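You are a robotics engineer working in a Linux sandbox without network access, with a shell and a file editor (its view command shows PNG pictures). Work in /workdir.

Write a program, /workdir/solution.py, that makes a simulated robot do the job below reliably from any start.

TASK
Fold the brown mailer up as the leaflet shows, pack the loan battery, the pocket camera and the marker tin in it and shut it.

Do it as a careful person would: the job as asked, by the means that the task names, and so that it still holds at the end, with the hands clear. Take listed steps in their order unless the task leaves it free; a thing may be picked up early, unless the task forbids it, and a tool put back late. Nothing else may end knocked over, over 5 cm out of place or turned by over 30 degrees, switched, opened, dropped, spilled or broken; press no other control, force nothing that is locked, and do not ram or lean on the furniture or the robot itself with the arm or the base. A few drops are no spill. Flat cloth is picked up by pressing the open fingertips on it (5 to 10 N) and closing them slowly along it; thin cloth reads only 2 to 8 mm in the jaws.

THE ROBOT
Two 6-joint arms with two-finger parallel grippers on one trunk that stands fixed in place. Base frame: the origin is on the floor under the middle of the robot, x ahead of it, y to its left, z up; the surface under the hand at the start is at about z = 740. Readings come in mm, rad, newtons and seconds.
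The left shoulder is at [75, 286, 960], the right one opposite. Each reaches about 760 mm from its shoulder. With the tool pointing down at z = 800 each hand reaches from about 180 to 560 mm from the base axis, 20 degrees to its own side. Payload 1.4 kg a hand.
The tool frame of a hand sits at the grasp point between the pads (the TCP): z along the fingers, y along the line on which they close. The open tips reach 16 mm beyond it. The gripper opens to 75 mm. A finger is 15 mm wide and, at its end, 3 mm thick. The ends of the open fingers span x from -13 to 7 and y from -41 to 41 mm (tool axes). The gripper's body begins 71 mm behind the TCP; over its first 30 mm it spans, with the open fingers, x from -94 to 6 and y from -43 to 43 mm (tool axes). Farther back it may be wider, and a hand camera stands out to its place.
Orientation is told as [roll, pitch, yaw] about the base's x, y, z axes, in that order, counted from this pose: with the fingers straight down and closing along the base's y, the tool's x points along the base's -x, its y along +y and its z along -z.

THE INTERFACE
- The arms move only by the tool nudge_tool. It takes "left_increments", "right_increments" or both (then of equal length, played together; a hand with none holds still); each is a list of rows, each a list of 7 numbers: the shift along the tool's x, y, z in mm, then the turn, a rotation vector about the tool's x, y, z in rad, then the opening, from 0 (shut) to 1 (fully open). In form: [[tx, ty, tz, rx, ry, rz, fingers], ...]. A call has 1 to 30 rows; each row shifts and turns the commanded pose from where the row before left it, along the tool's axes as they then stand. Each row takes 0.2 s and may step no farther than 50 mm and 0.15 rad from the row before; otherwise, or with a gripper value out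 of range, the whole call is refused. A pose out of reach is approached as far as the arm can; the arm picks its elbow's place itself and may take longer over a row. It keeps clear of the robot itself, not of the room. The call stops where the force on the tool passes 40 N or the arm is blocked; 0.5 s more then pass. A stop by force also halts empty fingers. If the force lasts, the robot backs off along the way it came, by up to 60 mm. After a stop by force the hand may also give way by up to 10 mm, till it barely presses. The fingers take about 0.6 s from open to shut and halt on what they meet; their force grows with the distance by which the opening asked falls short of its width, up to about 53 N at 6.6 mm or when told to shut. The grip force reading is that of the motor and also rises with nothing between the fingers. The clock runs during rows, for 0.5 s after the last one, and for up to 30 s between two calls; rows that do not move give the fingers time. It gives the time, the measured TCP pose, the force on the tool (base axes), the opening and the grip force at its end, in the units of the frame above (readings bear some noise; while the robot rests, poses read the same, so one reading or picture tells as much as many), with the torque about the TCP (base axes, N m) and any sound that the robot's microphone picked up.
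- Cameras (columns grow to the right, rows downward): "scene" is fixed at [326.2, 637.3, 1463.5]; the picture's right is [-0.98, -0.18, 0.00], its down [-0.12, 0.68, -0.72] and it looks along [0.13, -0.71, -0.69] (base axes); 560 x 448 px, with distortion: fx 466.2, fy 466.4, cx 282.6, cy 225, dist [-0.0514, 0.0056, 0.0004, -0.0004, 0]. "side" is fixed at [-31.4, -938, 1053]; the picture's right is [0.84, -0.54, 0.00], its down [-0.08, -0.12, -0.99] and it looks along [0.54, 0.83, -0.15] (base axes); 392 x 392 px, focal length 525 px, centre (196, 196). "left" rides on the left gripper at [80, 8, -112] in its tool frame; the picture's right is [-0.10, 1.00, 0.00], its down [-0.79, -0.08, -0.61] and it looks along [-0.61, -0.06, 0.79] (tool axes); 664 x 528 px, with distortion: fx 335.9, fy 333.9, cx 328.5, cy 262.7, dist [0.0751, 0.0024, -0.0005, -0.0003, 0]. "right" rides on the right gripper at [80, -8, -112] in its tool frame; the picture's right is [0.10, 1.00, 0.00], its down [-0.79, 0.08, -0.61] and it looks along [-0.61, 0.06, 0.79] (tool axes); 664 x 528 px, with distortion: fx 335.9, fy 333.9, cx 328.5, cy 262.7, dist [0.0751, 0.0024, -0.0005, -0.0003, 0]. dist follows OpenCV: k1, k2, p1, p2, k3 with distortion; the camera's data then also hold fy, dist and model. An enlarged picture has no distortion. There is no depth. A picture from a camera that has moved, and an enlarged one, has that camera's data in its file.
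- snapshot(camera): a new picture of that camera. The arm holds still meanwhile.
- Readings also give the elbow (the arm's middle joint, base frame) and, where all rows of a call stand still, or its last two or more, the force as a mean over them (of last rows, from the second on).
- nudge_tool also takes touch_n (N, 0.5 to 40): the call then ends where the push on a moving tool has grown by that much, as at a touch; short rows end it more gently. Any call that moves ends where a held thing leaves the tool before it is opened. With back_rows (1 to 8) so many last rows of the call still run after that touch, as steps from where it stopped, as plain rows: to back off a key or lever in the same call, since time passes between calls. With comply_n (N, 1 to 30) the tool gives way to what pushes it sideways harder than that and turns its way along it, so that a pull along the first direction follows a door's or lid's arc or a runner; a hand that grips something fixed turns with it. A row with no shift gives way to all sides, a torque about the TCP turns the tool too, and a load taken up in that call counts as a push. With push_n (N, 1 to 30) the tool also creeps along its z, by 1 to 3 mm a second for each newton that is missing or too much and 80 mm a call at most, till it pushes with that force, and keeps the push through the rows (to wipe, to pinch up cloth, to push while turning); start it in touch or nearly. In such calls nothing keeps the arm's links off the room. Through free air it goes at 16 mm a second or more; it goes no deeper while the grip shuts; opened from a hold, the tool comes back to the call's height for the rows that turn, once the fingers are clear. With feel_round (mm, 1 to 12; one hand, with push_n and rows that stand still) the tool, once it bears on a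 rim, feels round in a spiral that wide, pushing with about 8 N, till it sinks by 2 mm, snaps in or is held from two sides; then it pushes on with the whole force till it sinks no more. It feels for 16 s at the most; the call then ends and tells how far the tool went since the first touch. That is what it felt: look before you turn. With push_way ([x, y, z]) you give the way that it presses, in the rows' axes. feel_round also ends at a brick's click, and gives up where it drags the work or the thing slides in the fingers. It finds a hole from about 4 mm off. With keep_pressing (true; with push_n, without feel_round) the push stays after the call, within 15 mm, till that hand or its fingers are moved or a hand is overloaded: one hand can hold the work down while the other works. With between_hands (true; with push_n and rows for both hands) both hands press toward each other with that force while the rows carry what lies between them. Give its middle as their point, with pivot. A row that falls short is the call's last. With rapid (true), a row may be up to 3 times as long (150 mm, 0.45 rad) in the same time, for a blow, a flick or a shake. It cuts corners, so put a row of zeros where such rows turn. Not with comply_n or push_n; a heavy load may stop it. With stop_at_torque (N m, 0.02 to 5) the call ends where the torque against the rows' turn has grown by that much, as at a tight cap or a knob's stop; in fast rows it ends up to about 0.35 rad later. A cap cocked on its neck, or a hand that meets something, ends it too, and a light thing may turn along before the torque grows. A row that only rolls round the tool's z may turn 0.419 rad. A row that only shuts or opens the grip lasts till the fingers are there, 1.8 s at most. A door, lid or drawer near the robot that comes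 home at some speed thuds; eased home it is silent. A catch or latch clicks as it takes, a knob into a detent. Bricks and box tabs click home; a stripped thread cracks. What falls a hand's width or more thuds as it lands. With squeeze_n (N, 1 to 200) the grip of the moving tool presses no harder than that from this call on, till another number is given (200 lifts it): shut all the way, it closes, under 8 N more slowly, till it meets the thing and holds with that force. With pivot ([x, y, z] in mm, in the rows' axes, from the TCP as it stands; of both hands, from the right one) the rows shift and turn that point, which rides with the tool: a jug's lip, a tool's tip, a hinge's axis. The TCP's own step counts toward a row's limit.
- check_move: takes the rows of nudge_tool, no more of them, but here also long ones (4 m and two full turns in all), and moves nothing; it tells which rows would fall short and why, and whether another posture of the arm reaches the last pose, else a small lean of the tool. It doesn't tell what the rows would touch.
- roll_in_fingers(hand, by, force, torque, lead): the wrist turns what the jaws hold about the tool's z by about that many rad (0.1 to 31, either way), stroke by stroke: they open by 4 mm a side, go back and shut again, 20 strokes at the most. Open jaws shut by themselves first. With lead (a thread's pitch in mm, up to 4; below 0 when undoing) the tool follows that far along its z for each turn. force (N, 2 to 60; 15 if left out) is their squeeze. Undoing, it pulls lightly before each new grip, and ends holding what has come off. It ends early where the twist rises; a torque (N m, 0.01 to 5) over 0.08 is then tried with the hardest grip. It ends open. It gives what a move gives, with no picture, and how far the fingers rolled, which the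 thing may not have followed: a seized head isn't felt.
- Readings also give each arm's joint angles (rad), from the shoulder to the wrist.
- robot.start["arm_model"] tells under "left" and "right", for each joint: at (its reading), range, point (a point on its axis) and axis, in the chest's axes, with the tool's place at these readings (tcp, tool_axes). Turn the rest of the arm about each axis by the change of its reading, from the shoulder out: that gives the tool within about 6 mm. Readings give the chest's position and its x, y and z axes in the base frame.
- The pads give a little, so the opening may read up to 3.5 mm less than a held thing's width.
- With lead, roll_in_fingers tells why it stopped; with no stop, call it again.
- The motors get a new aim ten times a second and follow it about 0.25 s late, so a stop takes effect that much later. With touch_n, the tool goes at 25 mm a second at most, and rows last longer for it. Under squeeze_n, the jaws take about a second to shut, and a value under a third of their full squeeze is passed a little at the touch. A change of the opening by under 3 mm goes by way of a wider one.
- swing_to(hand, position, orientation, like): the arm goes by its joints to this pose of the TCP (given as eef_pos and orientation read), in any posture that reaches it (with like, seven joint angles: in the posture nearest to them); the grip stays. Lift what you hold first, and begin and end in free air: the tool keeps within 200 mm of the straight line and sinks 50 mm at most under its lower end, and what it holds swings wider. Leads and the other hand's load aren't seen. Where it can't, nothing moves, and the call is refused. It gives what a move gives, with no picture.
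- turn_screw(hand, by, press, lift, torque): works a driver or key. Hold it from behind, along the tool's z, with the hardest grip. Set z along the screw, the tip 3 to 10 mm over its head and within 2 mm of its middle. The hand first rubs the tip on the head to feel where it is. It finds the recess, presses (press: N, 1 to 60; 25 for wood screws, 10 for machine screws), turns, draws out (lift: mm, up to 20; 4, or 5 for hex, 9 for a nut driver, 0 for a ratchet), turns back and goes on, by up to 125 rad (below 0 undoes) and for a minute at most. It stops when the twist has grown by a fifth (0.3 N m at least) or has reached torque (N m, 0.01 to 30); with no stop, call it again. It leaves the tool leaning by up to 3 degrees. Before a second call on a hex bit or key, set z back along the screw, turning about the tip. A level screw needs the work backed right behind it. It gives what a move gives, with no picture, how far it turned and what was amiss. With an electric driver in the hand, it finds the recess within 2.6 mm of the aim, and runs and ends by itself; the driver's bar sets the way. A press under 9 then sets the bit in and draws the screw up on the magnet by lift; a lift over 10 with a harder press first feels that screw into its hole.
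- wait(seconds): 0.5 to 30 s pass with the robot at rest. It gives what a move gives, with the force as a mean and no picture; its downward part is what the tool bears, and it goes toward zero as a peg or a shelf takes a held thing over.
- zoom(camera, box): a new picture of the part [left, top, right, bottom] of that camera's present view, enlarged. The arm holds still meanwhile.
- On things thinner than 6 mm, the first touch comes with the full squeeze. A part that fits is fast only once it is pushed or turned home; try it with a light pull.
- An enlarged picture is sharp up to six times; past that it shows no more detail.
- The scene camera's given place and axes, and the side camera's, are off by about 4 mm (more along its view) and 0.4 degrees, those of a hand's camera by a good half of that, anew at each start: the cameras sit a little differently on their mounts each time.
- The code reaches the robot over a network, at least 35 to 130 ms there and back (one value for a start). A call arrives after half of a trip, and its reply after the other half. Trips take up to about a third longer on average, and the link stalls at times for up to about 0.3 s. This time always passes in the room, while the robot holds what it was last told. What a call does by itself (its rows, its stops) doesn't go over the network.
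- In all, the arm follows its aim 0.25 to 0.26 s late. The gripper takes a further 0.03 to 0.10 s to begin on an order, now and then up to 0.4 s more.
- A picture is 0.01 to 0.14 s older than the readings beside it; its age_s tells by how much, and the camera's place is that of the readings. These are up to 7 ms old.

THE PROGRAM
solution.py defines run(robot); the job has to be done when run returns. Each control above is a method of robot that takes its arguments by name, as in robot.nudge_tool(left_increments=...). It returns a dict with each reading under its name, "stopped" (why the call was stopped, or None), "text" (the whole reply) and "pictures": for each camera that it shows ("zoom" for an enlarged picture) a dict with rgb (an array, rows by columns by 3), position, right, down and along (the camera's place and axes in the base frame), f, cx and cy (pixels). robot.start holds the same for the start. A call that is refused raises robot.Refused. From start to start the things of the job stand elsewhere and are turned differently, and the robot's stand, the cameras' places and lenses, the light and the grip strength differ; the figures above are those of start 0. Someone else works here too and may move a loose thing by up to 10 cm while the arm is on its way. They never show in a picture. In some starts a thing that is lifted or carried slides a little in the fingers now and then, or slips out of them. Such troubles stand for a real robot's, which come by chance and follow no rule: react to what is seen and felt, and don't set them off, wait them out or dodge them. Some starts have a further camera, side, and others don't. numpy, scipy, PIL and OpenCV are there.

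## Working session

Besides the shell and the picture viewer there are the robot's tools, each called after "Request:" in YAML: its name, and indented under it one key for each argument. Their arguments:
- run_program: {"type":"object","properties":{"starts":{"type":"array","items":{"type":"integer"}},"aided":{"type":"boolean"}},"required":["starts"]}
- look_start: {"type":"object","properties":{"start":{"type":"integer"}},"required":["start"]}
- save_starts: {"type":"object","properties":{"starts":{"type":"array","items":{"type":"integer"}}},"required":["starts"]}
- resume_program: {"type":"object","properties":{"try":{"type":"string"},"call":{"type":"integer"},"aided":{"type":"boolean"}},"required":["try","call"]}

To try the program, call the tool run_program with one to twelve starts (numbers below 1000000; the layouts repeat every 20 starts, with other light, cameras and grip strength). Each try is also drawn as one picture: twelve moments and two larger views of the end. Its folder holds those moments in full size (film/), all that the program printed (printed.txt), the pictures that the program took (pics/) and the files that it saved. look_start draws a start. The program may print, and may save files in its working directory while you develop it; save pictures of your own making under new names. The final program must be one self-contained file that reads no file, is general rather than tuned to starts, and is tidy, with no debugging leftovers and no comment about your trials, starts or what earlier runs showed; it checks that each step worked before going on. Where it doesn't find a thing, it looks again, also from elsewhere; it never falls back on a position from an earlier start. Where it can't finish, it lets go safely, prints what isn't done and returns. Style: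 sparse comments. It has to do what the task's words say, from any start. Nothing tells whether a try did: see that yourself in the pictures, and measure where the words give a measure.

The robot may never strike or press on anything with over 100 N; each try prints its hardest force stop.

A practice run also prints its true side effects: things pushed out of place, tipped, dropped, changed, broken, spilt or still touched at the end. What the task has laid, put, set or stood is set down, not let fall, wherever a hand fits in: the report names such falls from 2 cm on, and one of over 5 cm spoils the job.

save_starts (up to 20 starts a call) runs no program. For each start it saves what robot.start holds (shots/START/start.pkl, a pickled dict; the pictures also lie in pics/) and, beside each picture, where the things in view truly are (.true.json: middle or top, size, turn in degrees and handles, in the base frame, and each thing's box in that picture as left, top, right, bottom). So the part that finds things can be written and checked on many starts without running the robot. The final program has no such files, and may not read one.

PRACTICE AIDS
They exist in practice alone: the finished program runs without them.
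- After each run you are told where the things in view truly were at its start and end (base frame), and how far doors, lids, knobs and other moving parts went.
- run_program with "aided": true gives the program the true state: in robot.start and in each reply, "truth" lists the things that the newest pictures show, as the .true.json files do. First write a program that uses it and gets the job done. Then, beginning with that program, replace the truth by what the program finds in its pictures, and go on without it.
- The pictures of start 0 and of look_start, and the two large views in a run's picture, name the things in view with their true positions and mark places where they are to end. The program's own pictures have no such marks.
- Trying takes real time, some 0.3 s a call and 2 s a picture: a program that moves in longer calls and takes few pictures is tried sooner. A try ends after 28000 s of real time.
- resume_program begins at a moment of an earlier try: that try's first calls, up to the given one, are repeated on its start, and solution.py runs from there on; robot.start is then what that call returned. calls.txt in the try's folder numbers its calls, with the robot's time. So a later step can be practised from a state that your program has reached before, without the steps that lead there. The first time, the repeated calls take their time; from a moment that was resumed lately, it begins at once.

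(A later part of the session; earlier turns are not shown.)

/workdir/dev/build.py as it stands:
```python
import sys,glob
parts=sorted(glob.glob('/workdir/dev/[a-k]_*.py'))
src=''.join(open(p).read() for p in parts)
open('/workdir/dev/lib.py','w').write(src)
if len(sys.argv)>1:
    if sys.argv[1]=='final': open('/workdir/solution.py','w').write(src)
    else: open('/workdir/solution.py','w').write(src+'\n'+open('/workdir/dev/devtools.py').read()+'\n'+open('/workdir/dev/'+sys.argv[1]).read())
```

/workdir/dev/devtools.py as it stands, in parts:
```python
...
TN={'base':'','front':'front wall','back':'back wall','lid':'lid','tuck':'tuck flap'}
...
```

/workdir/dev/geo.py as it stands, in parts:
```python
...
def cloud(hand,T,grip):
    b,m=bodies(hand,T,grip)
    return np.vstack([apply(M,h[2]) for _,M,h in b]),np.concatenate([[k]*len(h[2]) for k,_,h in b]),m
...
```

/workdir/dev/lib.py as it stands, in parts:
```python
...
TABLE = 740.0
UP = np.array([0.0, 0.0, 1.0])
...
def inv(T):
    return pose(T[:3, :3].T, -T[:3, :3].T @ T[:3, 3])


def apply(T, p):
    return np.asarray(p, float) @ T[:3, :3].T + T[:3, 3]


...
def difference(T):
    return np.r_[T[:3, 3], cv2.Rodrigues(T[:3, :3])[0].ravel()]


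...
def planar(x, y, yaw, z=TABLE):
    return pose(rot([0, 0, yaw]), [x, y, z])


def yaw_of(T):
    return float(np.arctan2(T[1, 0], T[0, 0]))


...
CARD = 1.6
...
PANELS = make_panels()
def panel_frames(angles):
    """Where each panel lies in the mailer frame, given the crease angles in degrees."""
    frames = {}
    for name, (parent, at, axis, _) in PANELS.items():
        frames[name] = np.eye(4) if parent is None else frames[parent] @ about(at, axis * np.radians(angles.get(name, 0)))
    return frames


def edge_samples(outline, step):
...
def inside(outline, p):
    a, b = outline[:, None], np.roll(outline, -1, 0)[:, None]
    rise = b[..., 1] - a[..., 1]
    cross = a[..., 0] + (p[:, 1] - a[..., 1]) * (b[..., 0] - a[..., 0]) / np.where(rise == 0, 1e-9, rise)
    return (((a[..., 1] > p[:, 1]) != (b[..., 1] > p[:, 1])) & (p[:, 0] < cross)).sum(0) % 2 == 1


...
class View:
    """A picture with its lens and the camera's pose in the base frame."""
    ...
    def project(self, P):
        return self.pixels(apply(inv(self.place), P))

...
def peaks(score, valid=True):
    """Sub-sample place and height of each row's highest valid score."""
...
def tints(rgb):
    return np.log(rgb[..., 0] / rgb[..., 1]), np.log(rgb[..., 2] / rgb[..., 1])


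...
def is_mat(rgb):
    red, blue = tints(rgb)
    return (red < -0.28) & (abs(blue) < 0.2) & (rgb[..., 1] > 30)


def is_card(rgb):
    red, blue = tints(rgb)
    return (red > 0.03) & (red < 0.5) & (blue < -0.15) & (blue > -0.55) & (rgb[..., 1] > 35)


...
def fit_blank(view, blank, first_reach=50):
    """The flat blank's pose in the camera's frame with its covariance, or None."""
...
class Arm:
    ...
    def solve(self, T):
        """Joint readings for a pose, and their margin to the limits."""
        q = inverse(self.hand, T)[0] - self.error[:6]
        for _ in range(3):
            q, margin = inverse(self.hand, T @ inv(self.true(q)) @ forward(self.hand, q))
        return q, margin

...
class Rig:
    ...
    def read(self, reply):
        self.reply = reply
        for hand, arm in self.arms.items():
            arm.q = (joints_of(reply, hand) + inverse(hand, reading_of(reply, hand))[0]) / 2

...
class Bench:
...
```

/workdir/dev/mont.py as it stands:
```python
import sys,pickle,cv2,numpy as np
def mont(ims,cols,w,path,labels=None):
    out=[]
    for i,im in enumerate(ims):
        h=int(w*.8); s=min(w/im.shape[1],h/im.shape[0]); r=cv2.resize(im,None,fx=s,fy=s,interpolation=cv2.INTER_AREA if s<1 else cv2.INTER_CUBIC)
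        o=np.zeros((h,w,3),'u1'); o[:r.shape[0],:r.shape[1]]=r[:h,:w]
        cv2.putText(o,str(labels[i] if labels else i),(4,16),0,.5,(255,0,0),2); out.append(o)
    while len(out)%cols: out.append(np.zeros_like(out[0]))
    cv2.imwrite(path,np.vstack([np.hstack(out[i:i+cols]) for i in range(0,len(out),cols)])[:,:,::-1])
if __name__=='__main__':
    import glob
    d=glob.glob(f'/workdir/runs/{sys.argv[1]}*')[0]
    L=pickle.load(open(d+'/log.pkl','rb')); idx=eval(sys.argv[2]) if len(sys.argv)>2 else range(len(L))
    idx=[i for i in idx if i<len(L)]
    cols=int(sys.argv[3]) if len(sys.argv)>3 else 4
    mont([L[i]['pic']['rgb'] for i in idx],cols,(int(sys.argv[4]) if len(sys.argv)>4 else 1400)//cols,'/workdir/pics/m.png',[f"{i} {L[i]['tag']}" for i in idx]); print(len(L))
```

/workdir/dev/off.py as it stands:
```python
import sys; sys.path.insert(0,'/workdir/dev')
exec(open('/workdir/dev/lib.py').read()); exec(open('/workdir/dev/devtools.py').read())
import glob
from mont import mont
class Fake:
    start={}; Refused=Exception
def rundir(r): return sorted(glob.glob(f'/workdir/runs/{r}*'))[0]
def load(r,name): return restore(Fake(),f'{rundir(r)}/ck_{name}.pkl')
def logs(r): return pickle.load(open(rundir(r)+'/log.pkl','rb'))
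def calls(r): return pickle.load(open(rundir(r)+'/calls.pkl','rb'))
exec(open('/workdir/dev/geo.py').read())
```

View /workdir/pics/m.png

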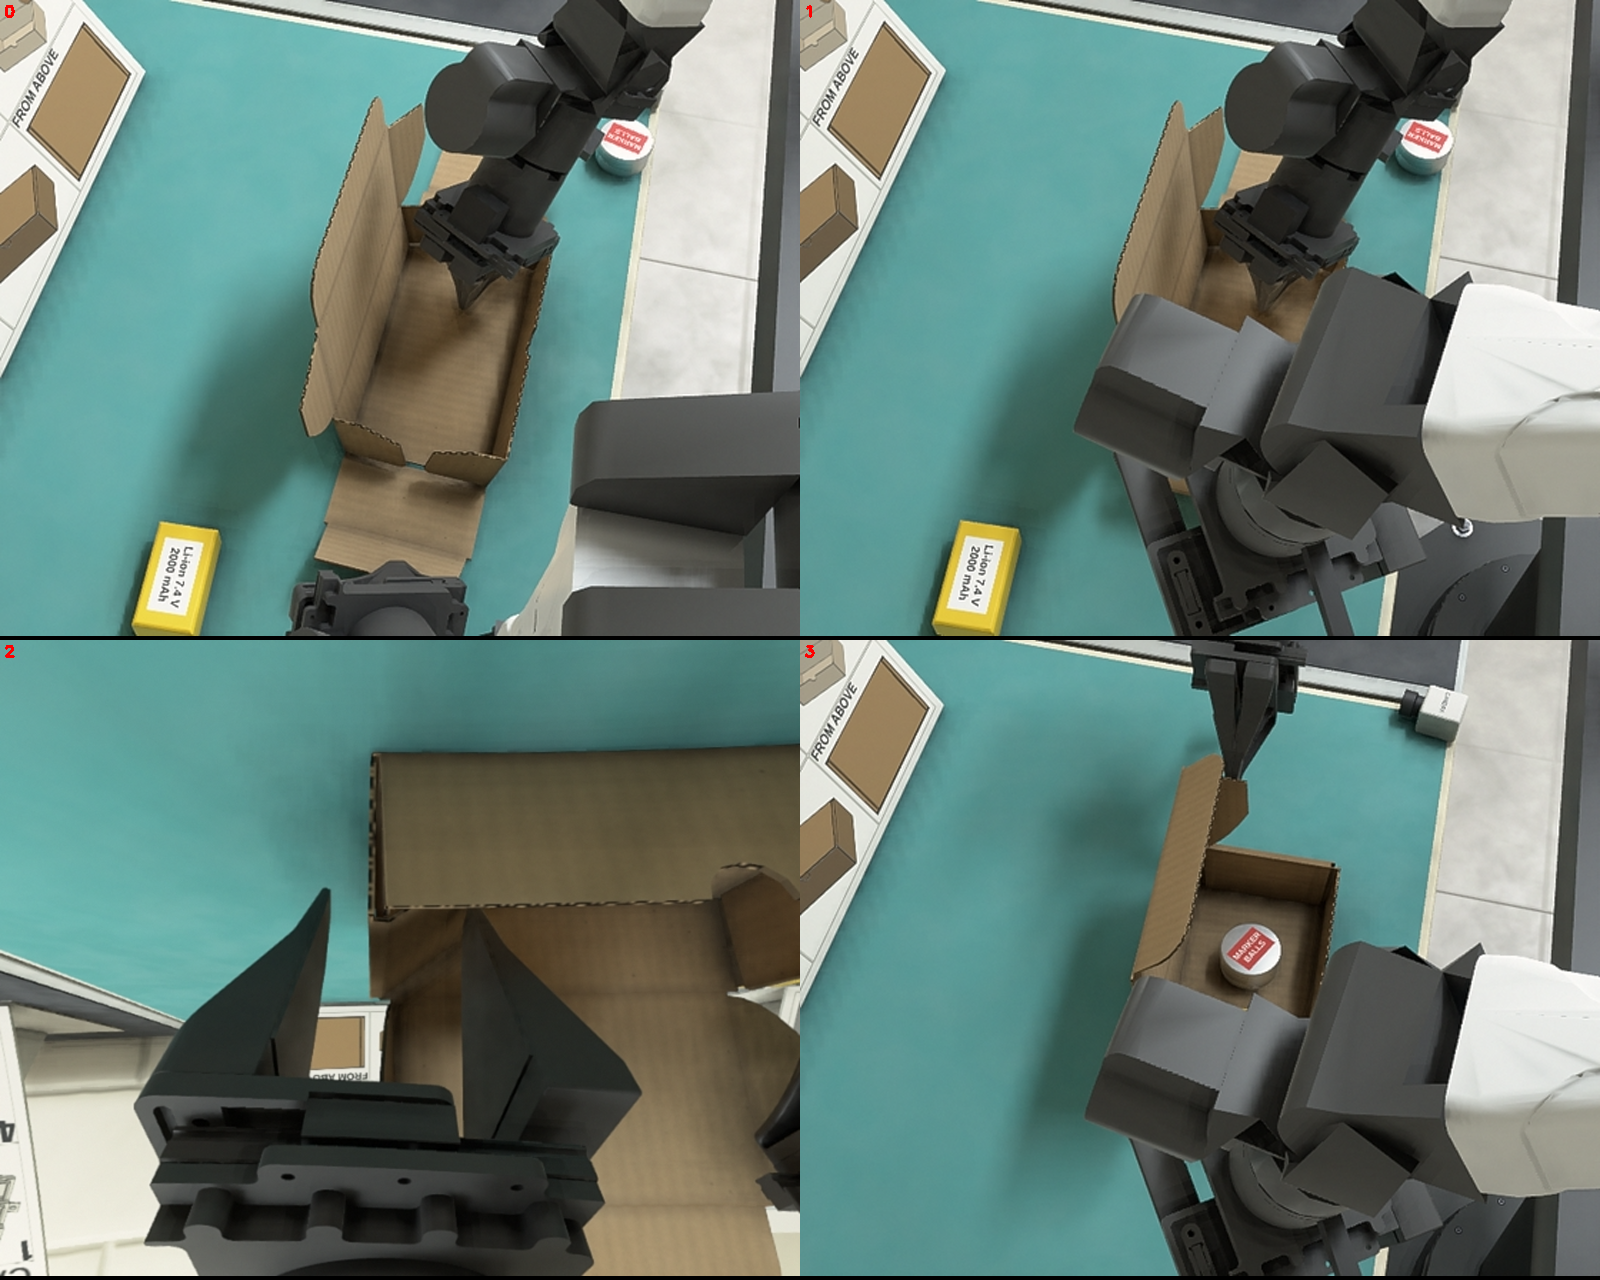

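```bash
cd /workdir/dev; cat > f_track.py <<'E'


# ---------------------------------------------------------------- following the mailer as it is folded

NAMES = list(PANELS)
CORNERS = np.array([np.vstack([p[3], np.repeat(p[3][-1:], 13 - len(p[3]), 0)]) for p in PANELS.values()])


def lineage(name):
    return [] if name is None else lineage(PANELS[name][0]) + [name]


def panel_edges():
    """Points along all outlines: place, outward normal, panel, and whether the card is cut there."""
    parts = [edge_samples(panel[3], 6) for panel in PANELS.values()]
    points, normals = (np.vstack(x) for x in zip(*parts))
    cut = ~np.any([inside(panel[3], points + 0.7 * normals) for panel in PANELS.values()], 0)
    return points + [0, 0, CARD / 2], normals, np.repeat(np.arange(len(parts)), [len(p[0]) for p in parts]), cut


EDGE_POINTS, EDGE_NORMALS, EDGE_PANEL, EDGE_CUT = panel_edges()
CARRIES = np.array([[a in lineage(b) for b in NAMES] for a in NAMES])


def first_hits(frames, eye, points):
    """How far along the line from the eye to each point (at 1) the nearest panel lies."""
    start = np.einsum('pk,pkj->pj', eye - frames[:, :3, 3], frames[:, :3, :3]) - [0, 0, CARD / 2]
    rays = (points - eye) @ frames[:, :3, :3]
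    t = -start[:, 2:] / (rays[..., 2] + 1e-9)
    x, y = start[:, :1] + t * rays[..., 0], start[:, 1:2] + t * rays[..., 1]
    low, high = CORNERS.min(1), CORNERS.max(1)
    p, n = np.nonzero((t > 0) & (x > low[:, :1]) & (x < high[:, :1]) & (y > low[:, 1:]) & (y < high[:, 1:]))
    a, b, x, y = CORNERS[p, :-1], CORNERS[p, 1:], x[p, n, None], y[p, n, None]
    b = np.concatenate([b[:, :-1], a[:, :1]], 1)
    rise = b[..., 1] - a[..., 1]
    hit = (((a[..., 1] > y) != (b[..., 1] > y))
           & (x < a[..., 0] + (y - a[..., 1]) * (b[..., 0] - a[..., 0]) / np.where(rise == 0, 1e-9, rise))).sum(1) % 2 == 1
    nearest = np.full(len(points), np.inf)
    np.minimum.at(nearest, n[hit], t[p, n][hit])
    return nearest


def edge_layers(view):
    """Per pixel: red tint, strength of lines, card, mat."""
    if not hasattr(view, 'layers'):
        smooth = cv2.GaussianBlur(view.rgb, (0, 0), 1.0)
        light = np.log(cv2.GaussianBlur(view.rgb[..., 1], (0, 0), 0.7) + 12)
        lines = cv2.GaussianBlur(np.hypot(*np.gradient(light)), (0, 0), 1.2)
        view.layers = np.dstack([np.clip(tints(view.rgb)[0], -0.55, 0.25), lines, is_card(smooth), is_mat(smooth)]).astype(np.float32)
    return view.layers


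def match_edges(view, frames, reach, chosen=slice(None)):
    """For the model's edges in view: point, panel, normal, how far out along it the edge shows, if found, if it could be."""
    eye, F = view.place[:3, 3], frames[EDGE_PANEL[chosen]]
    P = np.einsum('nij,nj->ni', F[:, :3, :3], EDGE_POINTS[chosen]) + F[:, :3, 3]
    out = np.einsum('nij,nj->ni', F[:, :3, :3], EDGE_NORMALS[chosen])
    along, distance = np.cross(F[:, :3, 2], out), np.linalg.norm(P - eye, axis=1)
    m = np.cross(P - eye, along) / distance[:, None]
    size = np.linalg.norm(m, axis=1)
    m *= (np.where((m * out).sum(1) < 0, -1, 1) / (size + 1e-9))[:, None]
    own, beyond = (first_hits(frames, eye, np.vstack([P - 0.3 * m, P + 3 * m])).reshape(2, -1) - 1) * distance
    outline = np.isinf(beyond)
    use = (own > -3) & (size > 0.3) & (outline | (EDGE_CUT[chosen] & (beyond > 4))) & ((P - eye) @ view.place[:3, 2] > 0.55 * distance)
    P, m, along, outline, F = (x[use] for x in (P, m, along, outline, F))
    if not len(P):
        return P, EDGE_PANEL[:0], m, np.zeros(0), np.zeros(0, bool), np.zeros(0, bool)
    step = max(0.4, reach / 20)
    side, half = int(round(max(2.4 / step, 2))), int(round(max(0.8 / step, 1)))
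    offsets = step * np.arange(-int(reach / step) - side, int(reach / step) + side + 1)
    uv = view.project(P + (outline * CARD / 2 * abs((m * F[:, :3, 2]).sum(1)))[:, None] * m)
    across, tangent = view.project(P + m) - view.project(P), view.project(P + along) - view.project(P)
    line = np.float32(uv[:, None] + across[:, None] * offsets[:, None])
    red, lines, card, mat = sum(cv2.remap(edge_layers(view), line + np.float32(k * tangent[:, None]), None, cv2.INTER_LINEAR)
                                for k in (-2, 0, 2)).transpose(2, 0, 1) / 3
    drop = (np.roll(red, half, 1) - np.roll(red, -half, 1))[:, side:-side] / 0.15
    ridge = (lines[:, side:-side] - (lines[:, :-2 * side] + lines[:, 2 * side:]) / 2) / 0.012
    score = np.where(outline[:, None], drop, ridge)
    valid = (card[:, :-2 * side] > 0.6) & (np.where(outline[:, None], mat, card)[:, 2 * side:] > 0.6) & (score > 1)
    valid[:, 1:-1] &= (score[:, 1:-1] >= score[:, :-2]) & (score[:, 1:-1] >= score[:, 2:])
    at, height = peaks(score, valid * np.exp(-0.7 * (offsets[side:-side] / reach) ** 2) * np.minimum(1, 4 / np.maximum(score, 1)))
    clear = (card + mat)[:, [0, -1]].min(1) > 0.6
    return P, EDGE_PANEL[chosen][use], m, offsets[side] + step * at, height > 0, clear & (outline | (card[:, -1] > 0.6))


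def stacked(place, angles):
    return place @ np.array(list(panel_frames(angles).values()))


def support(views, place, angles, chosen=slice(None), reach=2.4):
    """The numbers of model edge points that the pictures confirm and that they refute."""
    matches = [match_edges(view, stacked(place, angles), reach, chosen) for view in views]
    return sum(m[4].sum() for m in matches), sum((m[5] & ~m[4]).sum() for m in matches)


def refine(views, place, angles, spreads, reaches, slip=15.0):
    """Fits the place and the creases named in spreads to the edges; returns them with the standard errors."""
    free = [NAMES.index(name) for name in spreads]
    x0 = np.r_[place[:2, 3], np.degrees(yaw_of(place)), [angles.get(name, 0) for name in spreads]]
    x, prior = x0.copy(), np.diag(np.r_[slip, slip, slip / 2, list(spreads.values())] ** -2.0)
    for reach in reaches:
        frames = stacked(place, angles)
        P, panel, m, miss, found, _ = (np.concatenate(a) for a in zip(*[match_edges(view, frames, reach) for view in views]))
        P, panel, m, miss = P[found], panel[found], m[found], miss[found]
        turns = [(place[:3, 3], UP, True)] + [(apply(frames[i], PANELS[NAMES[i]][1]), frames[i, :3, :3] @ PANELS[NAMES[i]][2],
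                                               CARRIES[i, panel]) for i in free]
        J = np.column_stack([m[:, :2]] + [(np.cross(axis, P - at) * m).sum(1) * moved * np.pi / 180 for at, axis, moved in turns])
        step = np.zeros(len(x))
        for scale in np.array([0.8, 0.4, 0.25, 0.2]) * reach:
            weight = 0.25 / (1 + ((miss - J @ step) / max(scale, 0.6)) ** 2) / max(scale, 0.6) ** 2
            normal = J.T @ (J * weight[:, None]) + prior
            step = np.linalg.solve(normal, J.T @ (weight * miss) + prior @ (x0 - x))
        x += step
        place, angles = planar(x[0], x[1], np.radians(x[2])), {**angles, **dict(zip(spreads, x[3:]))}
    return place, angles, dict(zip(('x', 'y', 'yaw', *spreads), np.sqrt(np.diag(np.linalg.inv(normal)))))


def track(views, place, angles, ranges):
    """The mailer's place and crease angles. Creases named in ranges are searched there; the rest stay near their values."""
    place, angles, _ = refine(views, place, angles, {}, (30, 20, 12, 8, 5))
    loose = {name: 3.0 for name in NAMES[1:] if abs(angles.get(name, 0)) > 1}
    for name, (low, high) in ranges.items():
        chosen, tries = CARRIES[NAMES.index(name), EDGE_PANEL], np.arange(low, high + 1, 5.0)
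        scores = [np.dot(support(views, place, {**angles, name: a}, chosen, 4), (1, -0.7)) - abs(a - angles.get(name, 0)) / 30 for a in tries]
        angles = {**angles, name: tries[np.argmax(scores)]}
        loose[name] = 8.0
    return refine(views, place, angles, loose, (8, 5, 3, 2.4))
E
python3 build.py; cat > t6.py <<'E'
exec(open('/workdir/dev/off.py').read())
import time
rig,m=load('028','propped'); g=rig.gains['scene']
def tstate(truth,tr):
    for t in truth or []: tr[t['name']]=t
    t=tr['brown mailer']
    return planar(*t['centre'][:2],np.radians(t['yaw'])),{k:tr['brown mailer '+v]['now'] for k,v in TN.items() if v and 'brown mailer '+v in tr},t['tilt']
l=logs('007')[0]; v=View(l['pic'],None,g); B=planar(395,-2,np.radians(-111)); T,_=fit_blank(v,B); C=B@inv(T); print(difference(inv(v.given)@C)*[1,1,1,57,57,57])
def overlay(v,place,angles,reach=2.4):
    im=np.clip(v.rgb,0,255).astype('u1').copy(); P,p,m,miss,found,clear=match_edges(v,stacked(place,angles),reach)
    for uv,f,c in zip(v.project(P),found,clear): cv2.circle(im,tuple(np.int32(uv*8)),10,(0,255,0) if f else (255,0,0) if c else (0,0,255),-1,shift=3)
    return im
if __name__=='__main__':
  rng=np.random.default_rng(0); ims=[]
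  for run,idx in (('031',[5,7,10,12,14]),('032',[1,3,5,12]),('042',[8]),('047',[6]),('053',[8,11,13,16,18])):
    tr={}
    for i,l in enumerate(logs(run)):
        for t in l['truth'] or []: tr[t['name']]=t
        if i not in idx or l['cam']!='scene' or 'brown mailer' not in tr: continue
        place,ang,tilt=tstate(None,tr); v=View(l['pic'],None,g); v.place=C@inv(View(logs('007')[0]['pic']).given)@v.given
        p0=place@planar(*rng.normal(0,6,2),rng.normal(0,.04),0); a0={k:a+rng.normal(0,3)*(abs(a)>1) for k,a in ang.items()}
        R={k:(max(-10,a-50),a+40) for k,a in ang.items() if abs(a)>10 and k in('front','back','lid','tuck','wing+','wing-','front ear+','back ear+','front ear-','back ear-')}
        for k in R: a0[k]+=rng.normal(0,5)
        t0=time.time(); p,a,sd=track([v],p0,a0,R); d=difference(inv(place)@p)
        print(run,i,l['tag'],'%.1fs'%(time.time()-t0),'d %.1f %.1f %.1f'%(d[0],d[1],np.degrees(d[5])),' '.join('%s %.0f%+.0f(%.1f)'%(k,ang[k],a[k]-ang[k],sd[k]) for k in sd if k in ang),support([v],p,a))
        ims.append(overlay(v,p,a)[60:400,100:480])
  mont(ims,4,400,'/workdir/pics/m.png')
E
python3 t6.py
```

```text
[-3.7  2.7  0.9  0.5  0.4 -0.6]
031 5 116 held flap 0.1s d 3.5 0.5 -0.1 front 34-1(0.9) back 27-4(1.3) lid 2+2(1.9) wing+ 21+17(7.2) top- 20-6(2.0) (np.int64(108), np.int64(13))
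031 7 123 back rel 0.1s d 0.3 1.2 -0.0 front 34-2(1.4) back 87+2(1.4) lid 4-2(1.7) back ear+ -5+1(3.0) wing+ 19-3(1.5) front ear- 1+1(3.0) top- 20-2(1.1) (np.int64(111), np.int64(19))
031 10 132 front rel 0.1s d 0.3 -3.7 0.4 front 85+24(0.5) back 87-5(1.0) lid 4+5(1.3) back ear+ -5-4(3.0) wing+ 19-1(1.3) top- 20-3(1.2) (np.int64(161), np.int64(36))
031 12 140 front ear done 0.1s d 0.3 -0.6 0.5 front 77+1(0.7) back 87-1(1.1) lid 4+1(1.4) front ear+ 87+1(1.9) back ear+ -1-1(1.9) top+ 1-0(1.2) wing+ 19+1(1.2) back ear- -1+6(3.0) top- 20-2(1.5) (np.int64(126), np.int64(14))
031 14 148 back ear done 0.1s d -0.8 -0.1 0.5 front 77+0(0.6) back 82+0(0.9) lid 4-1(1.1) front ear+ 87-1(1.6) back ear+ 80+0(1.8) top+ 1+1(1.1) wing+ 19-0(1.0) front ear- -1+3(3.0) back ear- -1-0(3.0) top- 20-0(1.2) (np.int64(141), np.int64(7))
032 1 159 front ear done 0.1s d -0.7 0.1 0.5 front 78+0(0.5) front ear+ 87-2(2.5) back ear+ 80+30(8.0) top+ 1+2(1.9) wing+ 19-4(8.0) front ear- 84+1(2.3) back ear- -1-4(3.0) top- 20-2(3.0) (np.int64(65), np.int64(85))
032 3 167 back ear done 0.1s d -1.6 0.5 -0.5 front 78+0(0.5) back 81+3(0.1) front ear+ 87-3(1.5) back ear+ 80-5(1.5) top+ 1+3(1.3) wing+ 19-3(0.9) front ear- 84+2(1.3) back ear- 84+3(1.2) top- 20-6(3.0) (np.int64(166), np.int64(6))
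032 5 176 pinched 1.3 0.2s d -1.3 0.7 -0.2 front 78+0(0.4) back 80+0(0.7) lid 4-0(0.9) front ear+ 87-10(8.0) back ear+ 80+35(2.3) top+ 1-0(2.8) wing+ 19+0(1.4) front ear- 84+1(1.3) back ear- 84+1(1.2) top- 35-1(2.1) inner- 9+2(2.2) (np.int64(165), np.int64(10))
032 12 193 done 0.2s d -1.8 1.2 0.1 front 81+0(1.6) back 81+1(1.3) lid 4-1(1.7) front ear+ 87+0(8.0) back ear+ 80+37(2.7) top+ 1-5(2.8) wing+ 19+0(1.6) front ear- 84+5(8.0) back ear- 84-5(8.0) outer- 89+5(3.0) top- 65-4(3.0) inner- 97-2(3.0) (np.int64(54), np.int64(5))
047 6 243 done 0.2s d -1.3 -1.2 -0.2 front 85-5(7.5) back 84-3(1.4) lid -2+4(1.6) front ear+ 89-5(8.0) back ear+ 89-11(4.1) outer+ 89-1(0.6) top+ 88+2(3.0) inner+ 91-0(3.0) wing+ 80+0(1.4) front ear- 90-9(3.3) back ear- 90-9(1.8) outer- 90-0(3.0) top- 90-6(3.0) inner- 90-2(3.0) wing- 1+2(1.0) (np.int64(106), np.int64(15))
053 8 340 flaps 0.2s d 0.9 -17.5 -0.1 front 85+43(6.2) back 84-3(2.5) lid 1-6(2.9) tuck 46+9(2.1) front ear+ 89-15(8.0) back ear+ 89-8(3.5) outer+ 89+1(1.0) top+ 88-1(3.0) inner+ 91+3(3.0) wing+ 94+13(2.7) front ear- 89+0(8.0) back ear- 89+0(8.0) outer- 89-1(3.0) top- 89+8(3.0) inner- 90-1(3.0) wing- 94-9(7.2) (np.int64(114), np.int64(30))
053 11 352 lid 30 0.2s d -0.7 0.8 0.1 front 85+0(1.0) back 92-1(0.9) lid 29-22(1.2) tuck 122-0(1.1) front ear+ 89+33(2.8) back ear+ 89+5(8.0) outer+ 89-4(3.0) top+ 88-2(3.0) inner+ 91+8(3.0) wing+ 93+20(8.0) front ear- 89-7(1.7) back ear- 90-5(1.8) outer- 90-2(2.7) top- 89-0(3.0) inner- 90+0(3.0) wing- 94+27(1.9) (np.int64(95), np.int64(34))
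053 13 356 lid 74 0.2s d -1.4 -0.8 -0.4 front 85-0(1.7) back 92-1(1.1) lid 72+1(1.6) tuck 113-18(1.6) front ear+ 89-45(8.0) back ear+ 89+5(8.0) outer+ 89+1(3.0) top+ 88-4(3.0) inner+ 91+2(3.0) wing+ 93+0(8.0) front ear- 89-7(1.8) back ear- 90-5(1.8) outer- 90-11(3.0) top- 89+1(3.0) inner- 90-0(3.0) wing- 94-1(1.3) (np.int64(109), np.int64(16))
053 16 362 free 0.2s d -0.7 0.3 -0.6 front 84+0(0.9) back 92-1(0.6) lid 77-38(2.8) tuck 97-5(3.4) front ear+ 89+10(8.0) back ear+ 90+0(8.0) outer+ 90+1(2.8) top+ 88-1(3.0) inner+ 91+0(3.0) wing+ 93+5(8.0) front ear- 89+34(3.5) back ear- 90-5(1.7) outer- 90+1(2.6) top- 89-1(3.0) inner- 90+1(3.0) wing- 94-4(2.4) (np.int64(126), np.int64(41))
053 18 367 free 0.2s d -1.3 0.9 0.4 front 84-0(0.8) back 92+0(0.6) lid 91-39(4.1) tuck 88+40(8.0) front ear+ 89-19(4.6) back ear+ 90-30(8.0) outer+ 90-1(0.7) top+ 88-1(3.0) inner+ 91+1(3.0) wing+ 93-0(8.0) front ear- 89-8(1.8) back ear- 90-6(2.1) outer- 90+5(2.7) top- 89+3(3.0) inner- 90-1(3.0) wing- 94-11(3.5) (np.int64(134), np.int64(38))
```

View /workdir/pics/m.png

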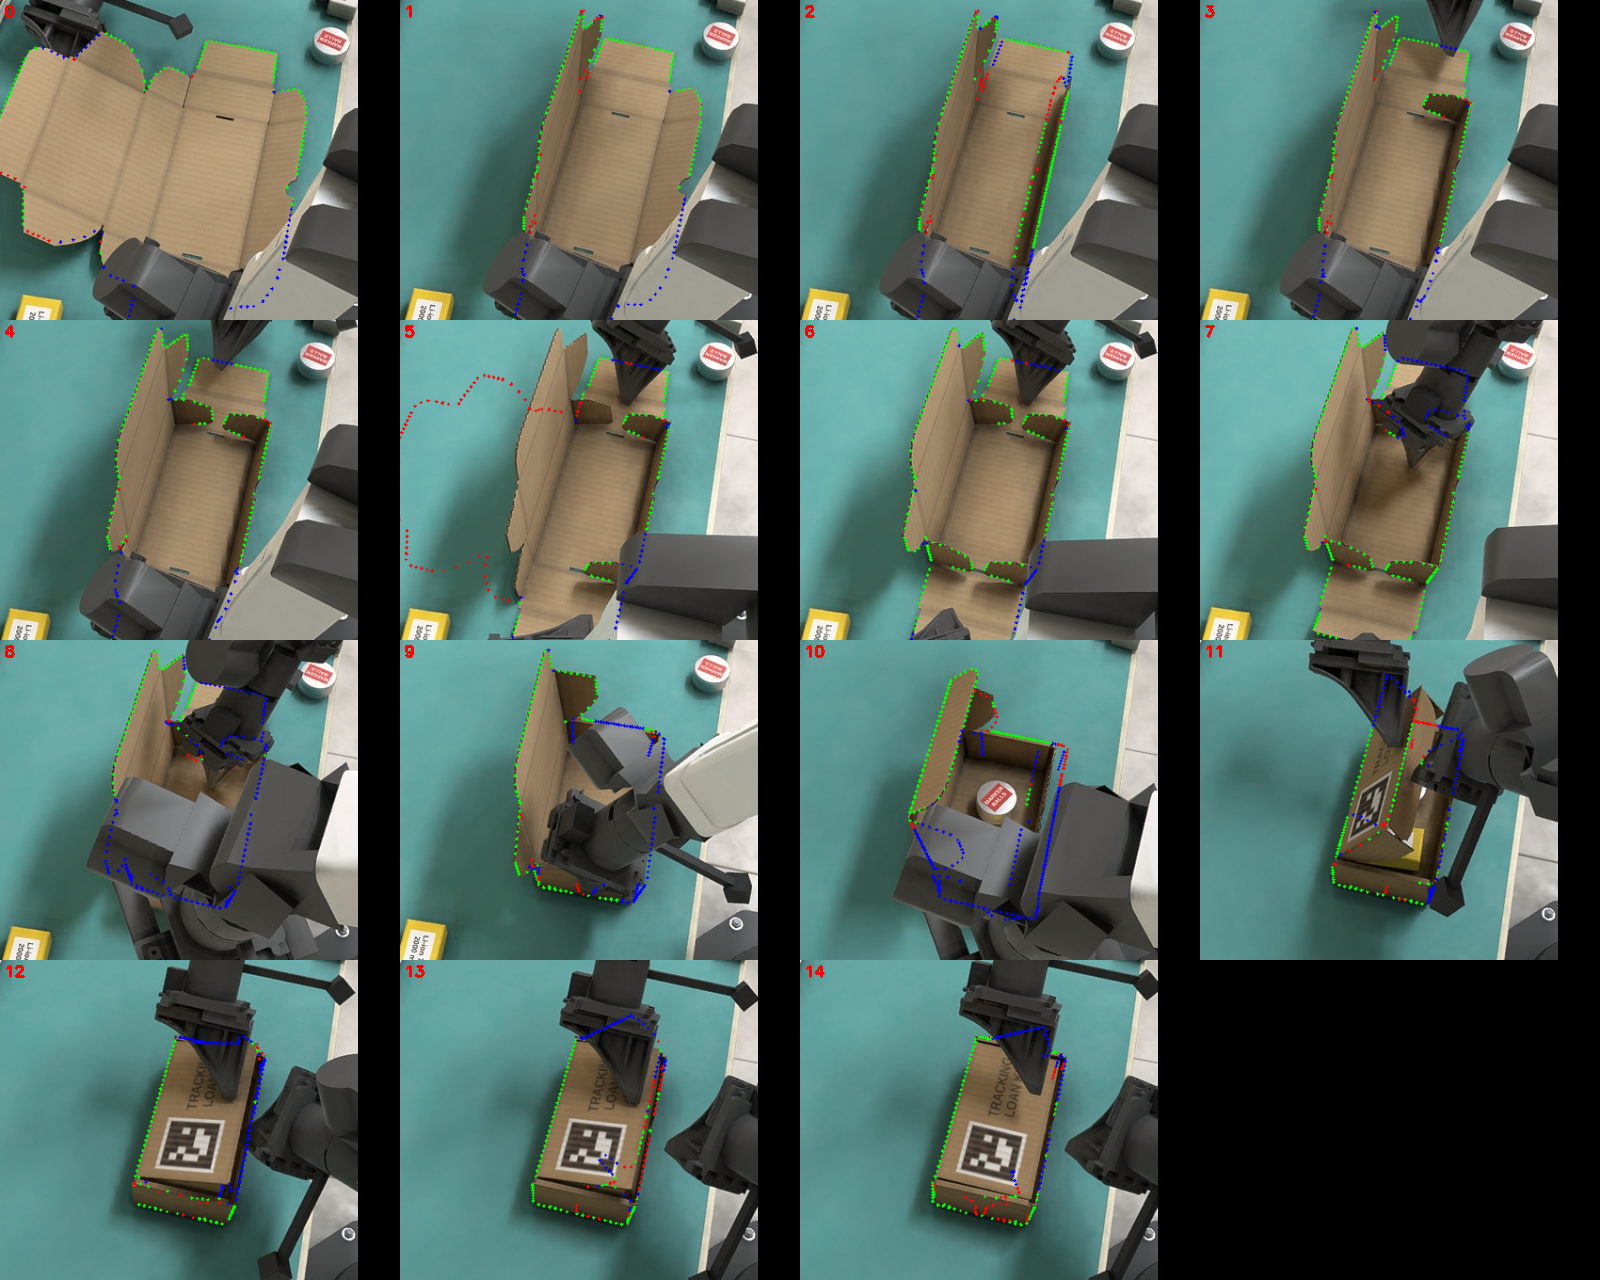

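```bash
cd /workdir/dev; cat c5.py | head -12; cat > s4.py <<'E'
exec(open('/workdir/dev/off.py').read())
S=[pickle.load(open(f'/workdir/shots/{s}/start.pkl','rb')) for s in range(20)]
E_=np.array([s['pictures']['scene']['position'] for s in S]); print(E_.round(0).tolist())
rig,m=load('028','propped'); ang=dict(front=88,back=88); 
P=np.array([[u,v,z] for u in(-190,-95,-50,0,50,95,190) for v,z in((-50,50),(50,0),(50,100),(50,190)) if abs(u)<100 or z==0],float)
res=[]
for h in (25,35,45,55,70,85,100):
 for l in (10,20,30,40):
  for tw in (0,-40,40,-80):
   for d in (300,360,420):
    occ=[];mar=9
    for xc in (345,435):
        b=Bench(rig,planar(xc,0,-np.pi/2)); T=eye(b,-1,(-15,10,50),(h,l,tw),d); C,k,mm=cloud('left',T,1.0); mar=min(mar,mm,(C[k!='upper'][:,0].min()-110)/100,(T[2,3]-TABLE-130)/100)
        if mar<.15: break
        C=C[::4]
        for e in E_[::3]:
            R=apply(b.place,P)-e; R/=np.linalg.norm(R,axis=1)[:,None]; D=C-e; t=D@R.T; occ.append((((D*D).sum(1)[:,None]-t*t).min(0)<14**2).mean())
    if mar>=.15: res.append((round(np.mean(occ),2),h,l,tw,d,round(mar,2),apply(inv(b.place)@T,rig['left'].mount[:3,3]).round(0).tolist()))
for r in sorted(res)[:25]: print(r)
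E
python3 s4.py
```

```text
from c1 import *
import json,glob
def truth(s):
    th={}
    for f in glob.glob(f'../shots/{s}/pics/*.true.json'):
        for t in json.load(open(f))['things']: th[t['name']]=t
    return th
if __name__=='__main__':
 ims=[]
 for s in range(20):
    st=pickle.load(open(f'../shots/{s}/start.pkl','rb')); m=truth(s)['brown mailer']; M=planar(*m['centre'][:2],np.radians(m['yaw']))
    line=str(s)
[[326.0, 637.0, 1464.0], [196.0, 544.0, 1482.0], [534.0, -745.0, 1405.0], [-342.0, -1638.0, 2050.0], [434.0, 752.0, 1342.0], [637.0, -962.0, 1758.0], [328.0, 580.0, 1464.0], [324.0, 478.0, 1557.0], [337.0, 516.0, 1536.0], [35.0, 641.0, 1428.0], [337.0, 563.0, 1571.0], [451.0, -604.0, 1538.0], [131.0, 655.0, 1444.0], [709.0, 351.0, 1589.0], [431.0, 718.0, 1385.0], [233.0, 705.0, 1488.0], [263.0, 581.0, 1556.0], [300.0, 671.0, 1408.0], [161.0, 684.0, 1828.0], [110.0, 738.0, 1775.0]]
(np.float64(0.24), 55, 10, -40, 300, np.float64(0.18), [-80.0, -116.0, 314.0])
(np.float64(0.25), 70, 10, -40, 300, np.float64(0.18), [-111.0, -94.0, 314.0])
(np.float64(0.29), 55, 10, -80, 300, np.float64(0.17), [-12.0, -110.0, 325.0])
(np.float64(0.3), 70, 10, -80, 300, np.float64(0.18), [-43.0, -107.0, 325.0])
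(np.float64(0.31), 70, 10, 0, 300, np.float64(0.15), [-155.0, -41.0, 310.0])
(np.float64(0.33), 85, 10, 0, 300, np.float64(0.16), [-164.0, -3.0, 310.0])
(np.float64(0.41), 85, 20, -80, 300, np.float64(0.22), [-119.0, -100.0, 309.0])
(np.float64(0.44), 100, 20, 0, 300, np.float64(0.23), [-204.0, 43.0, 280.0])
(np.float64(0.48), 100, 20, -40, 300, np.float64(0.18), [-193.0, -25.0, 289.0])
(np.float64(0.49), 100, 30, 0, 300, np.float64(0.28), [-241.0, 50.0, 244.0])
(np.float64(0.55), 100, 30, -80, 300, np.float64(0.26), [-186.0, -61.0, 286.0])
(np.float64(0.56), 100, 40, 0, 360, np.float64(0.15), [-321.0, 64.0, 231.0])
(np.float64(0.57), 100, 40, -40, 300, np.float64(0.35), [-264.0, -12.0, 216.0])
(np.float64(0.58), 100, 30, -40, 300, np.float64(0.29), [-232.0, -18.0, 256.0])
(np.float64(0.59), 100, 40, 0, 300, np.float64(0.37), [-270.0, 55.0, 201.0])
(np.float64(0.62), 100, 40, -80, 300, np.float64(0.31), [-224.0, -55.0, 255.0])
```

```bash
cd /workdir/dev; cat x4.py x6.py | cut -c1-330; grep -n "def run" -A28 ../runs/046_start7/solution.py 2>/dev/null | tail -30 | cut -c1-330; ls ../runs/046_start7
```

```text
def run(robot):
    rig,m=restore(robot,'007:cal'); spy=rig.robot; B=m['B']
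    try:
        def span(h,o,d,L,names,down=10,bias=.5,sq=6,back=7,top=30,close=25,segs=((0,30),),n=10):
            nonlocal B
            arm=rig[h]; D=B[:3,:3]@d; O=apply(B,o); ax=np.cross(D,UP); W=L+back+4
            best=None
            for s in (1,-1):
                R=tool_axes(-UP,s*ax); g=np.sign(R[:,1]@D)
                T=tip_pose(rot(-ax*1.6/W)@R,O-D*back+CARD*UP,[0,-g*W/2,15.6]); mg=min(arm.solve(T)[1],arm.solve(about(O,ax*np.radians(top))@T)[1])
                if best is None or mg>best[0]: best=(mg,T,g)
            mg,T,g=best; print('span',names,down,bias,sq,'margin',round(mg,2))
            def rep(t,look=True):
                if look: spy.tag=str(t); rig.look(h)
                w=rig.width(h); a=apply(inv(B),apply(arm.pose,[0,g*w/2,15.6]))-o; b=apply(inv(B),apply(arm.pose,[0,-g*w/2,15.6]))-o
                print(f' {t}: A {a@d:.1f} {a[2]:.1f} B {b@d:.1f} {b[2]:.1f} w {w} ff {rig.reply[h+"_finger_force"]} fz {rig.force(h)[2]}',[spy.truth.get('brown mailer '+n,{}).get('now') for n in names] if look else '')
            rig.play({h:rig.sweep(h,shifted(T,[0,0,35]),W/75)})
            arm.contact=vec(0,-g*W/2*bias,15.6)
            rig.move(h,shifted(T,[0,0,8]),T,-down*UP,step=10); rep('down',False)
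            T=shifted(T,-D*2)
            rig.play({h:[(T,(W-close)/75,-down*UP)]*6},squeeze_n=sq); rep('shut')
            arm.contact=vec(0,-g*L/2,15.6); piv=O-D*back+CARD*UP
            for lo,hi in segs:
                rig.play({h:[(about(piv,ax*np.radians(a))@T,(W-close)/75,-down*UP) for a in np.linspace(lo,hi,n+1)[1:]]}); rep(hi)
                if max(spy.truth.get('brown mailer '+n,{}).get('now',0) for n in names)<1.5: break
            rig.move(h,FREE,W/75); arm.contact=TIP
            rig.move(h,shifted(arm.target,[0,0,50]),shifted(T,[0,0,110]),1.0); vw=rig.look(h); s=fit_blank(vw,B,25)
            if s is not None: N=vw.place@s[0]; N=planar(N[0,3],N[1,3],yaw_of(N)); print(' moved',difference(inv(B)@N)[[0,1,5]]*[1,1,57]); B=N
            print(' end',angles(spy)); return max(spy.truth.get('brown mailer '+n,{}).get('now',0) for n in names)>3
        for kw in (dict(down=16,sq=8,bias=.1),dict(down=16,sq=8,bias=.1,n=2,segs=((0,4),(4,7),(7,9),(9,11),(11,13),(13,16),(16,20),(20,30)))):
            if span('left',vec(-40,-51,0),vec(0,-1,0),51.7,['front wall'],**kw): break
        for kw in (dict(down=14,sq=5,bias=.1,top=45,segs=((0,45),)),):
            if span('left',vec(-147.7,0,0),vec(-1,0,0),57.8,['left inner wall','left wall top'],back=4,**kw): break
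    finally: spy.save()
def run(robot):
    b=resume(robot,'024:caught'); rig=b.rig; spy=rig.robot
    try:
        rig['right'].error[14]-=2.5; rig['left'].error[14]-=.6
        b.hold(1,(10,22),(85,50,-90))
        prop_up(b,-1); save(b,'propped')
        b.hold(-1,(-10,-80)); show(b,'held front'); tsee(b); b.angles={'top-':22}
        by_lid(b,1,'front',range(18,51,4)); show(b,'front 50'); spy.wait(seconds=3)
        by_lid(b,1,'front',range(45,14,-5),0); show(b,'front down')
        if not DRY and spy.truth['brown mailer']['tilt']<8: return
        b.hold(-1,(-10,30),clear=60); show(b,'held base'); tsee(b); b.angles={'top-':22,'front':18}; save(b,'held')
        by_lid(b,1,'back',range(35,71,5)); show(b,'back 70'); b.angles['back']=70; save(b,'back75')
        b.go(-1,FREE,b.tip(-1,(20,10,35),(50,36,0)),b.tip(-1,(110,-35,50),(50,36,0))); b.hold(-1,(122,-30),(80,46,-90),clear=50); show(b,'held flap'); tsee(b); b.angles={'top-':22,'front':18}
        by_lid(b,1,'back',range(75,156,5),.6); show(b,'back 155'); spy.wait(seconds=10)
        by_lid(b,1,'back',range(145,60,-10),0); show(b,'back rel'); b.angles['back']=90
        b.go(1,shifted(rig['right'].target,b.push(1,110,0,30))); b.rest(1); show(b,'rest'); save(b,'backdone')
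    finally: spy.save()
1092:def run(robot):
1093-    b=resume(robot,'042:square'); rig=b.rig; spy=rig.robot; advance(rig,'043',206); advance(rig,'044',208); advance(rig,'045',216)
1094-    try:
1095-        tsee(b); rig['left'].push=-22*UP
1096-        flat=b.tip(-1,(94,-4,16),astride(0))
1097-        rig.play({'left':rig.line('left',(flat,FREE))+[(flat,0.,FREE)]*3},squeeze_n=25)
1098-        b.go(1,FREE,shifted(rig['right'].target,b.push(1,25,-8,50)),shifted(rig['right'].target,b.push(1,90,-12,80)),step=15)
1099-        first=rolling(b,1,16,0,66,force=0)[0]
1100-        b.bring(1,shifted(first,b.push(1,50,0,0)),0.,20,80)
1101-        tilted=about(apply(b.place,[-96.5,0,0]),-b.place[:3,1]*np.radians(13))@flat
1102-        b.go(-1,tilted,turn=.04); show(b,'tilted')
1103-        b.go(1,first,step=12); show(b,'under')
1104-        b.go(-1,flat,-8*UP,turn=.04); show(b,'flat'); tsee(b); save(b,'under')
1105-        roll_side(b,1,((25,0,62),(37,0,56),(50,0,50),(65,2,43),(80,5,36),(90,15,30),(90,30,25),(90,45,18),(90,60,10)))
1106-        b.go(1,.25); show(b,'open','right'); b.go(1,shifted(rig['right'].target,60*UP)); b.rest(1); show(b,'done'); save(b,'right')
1107-    finally: spy.save()
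calls.pkl
calls.txt
ck_right.pkl
ck_under.pkl
film
film.png
log.pkl
pics
printed.txt
solution.py
```

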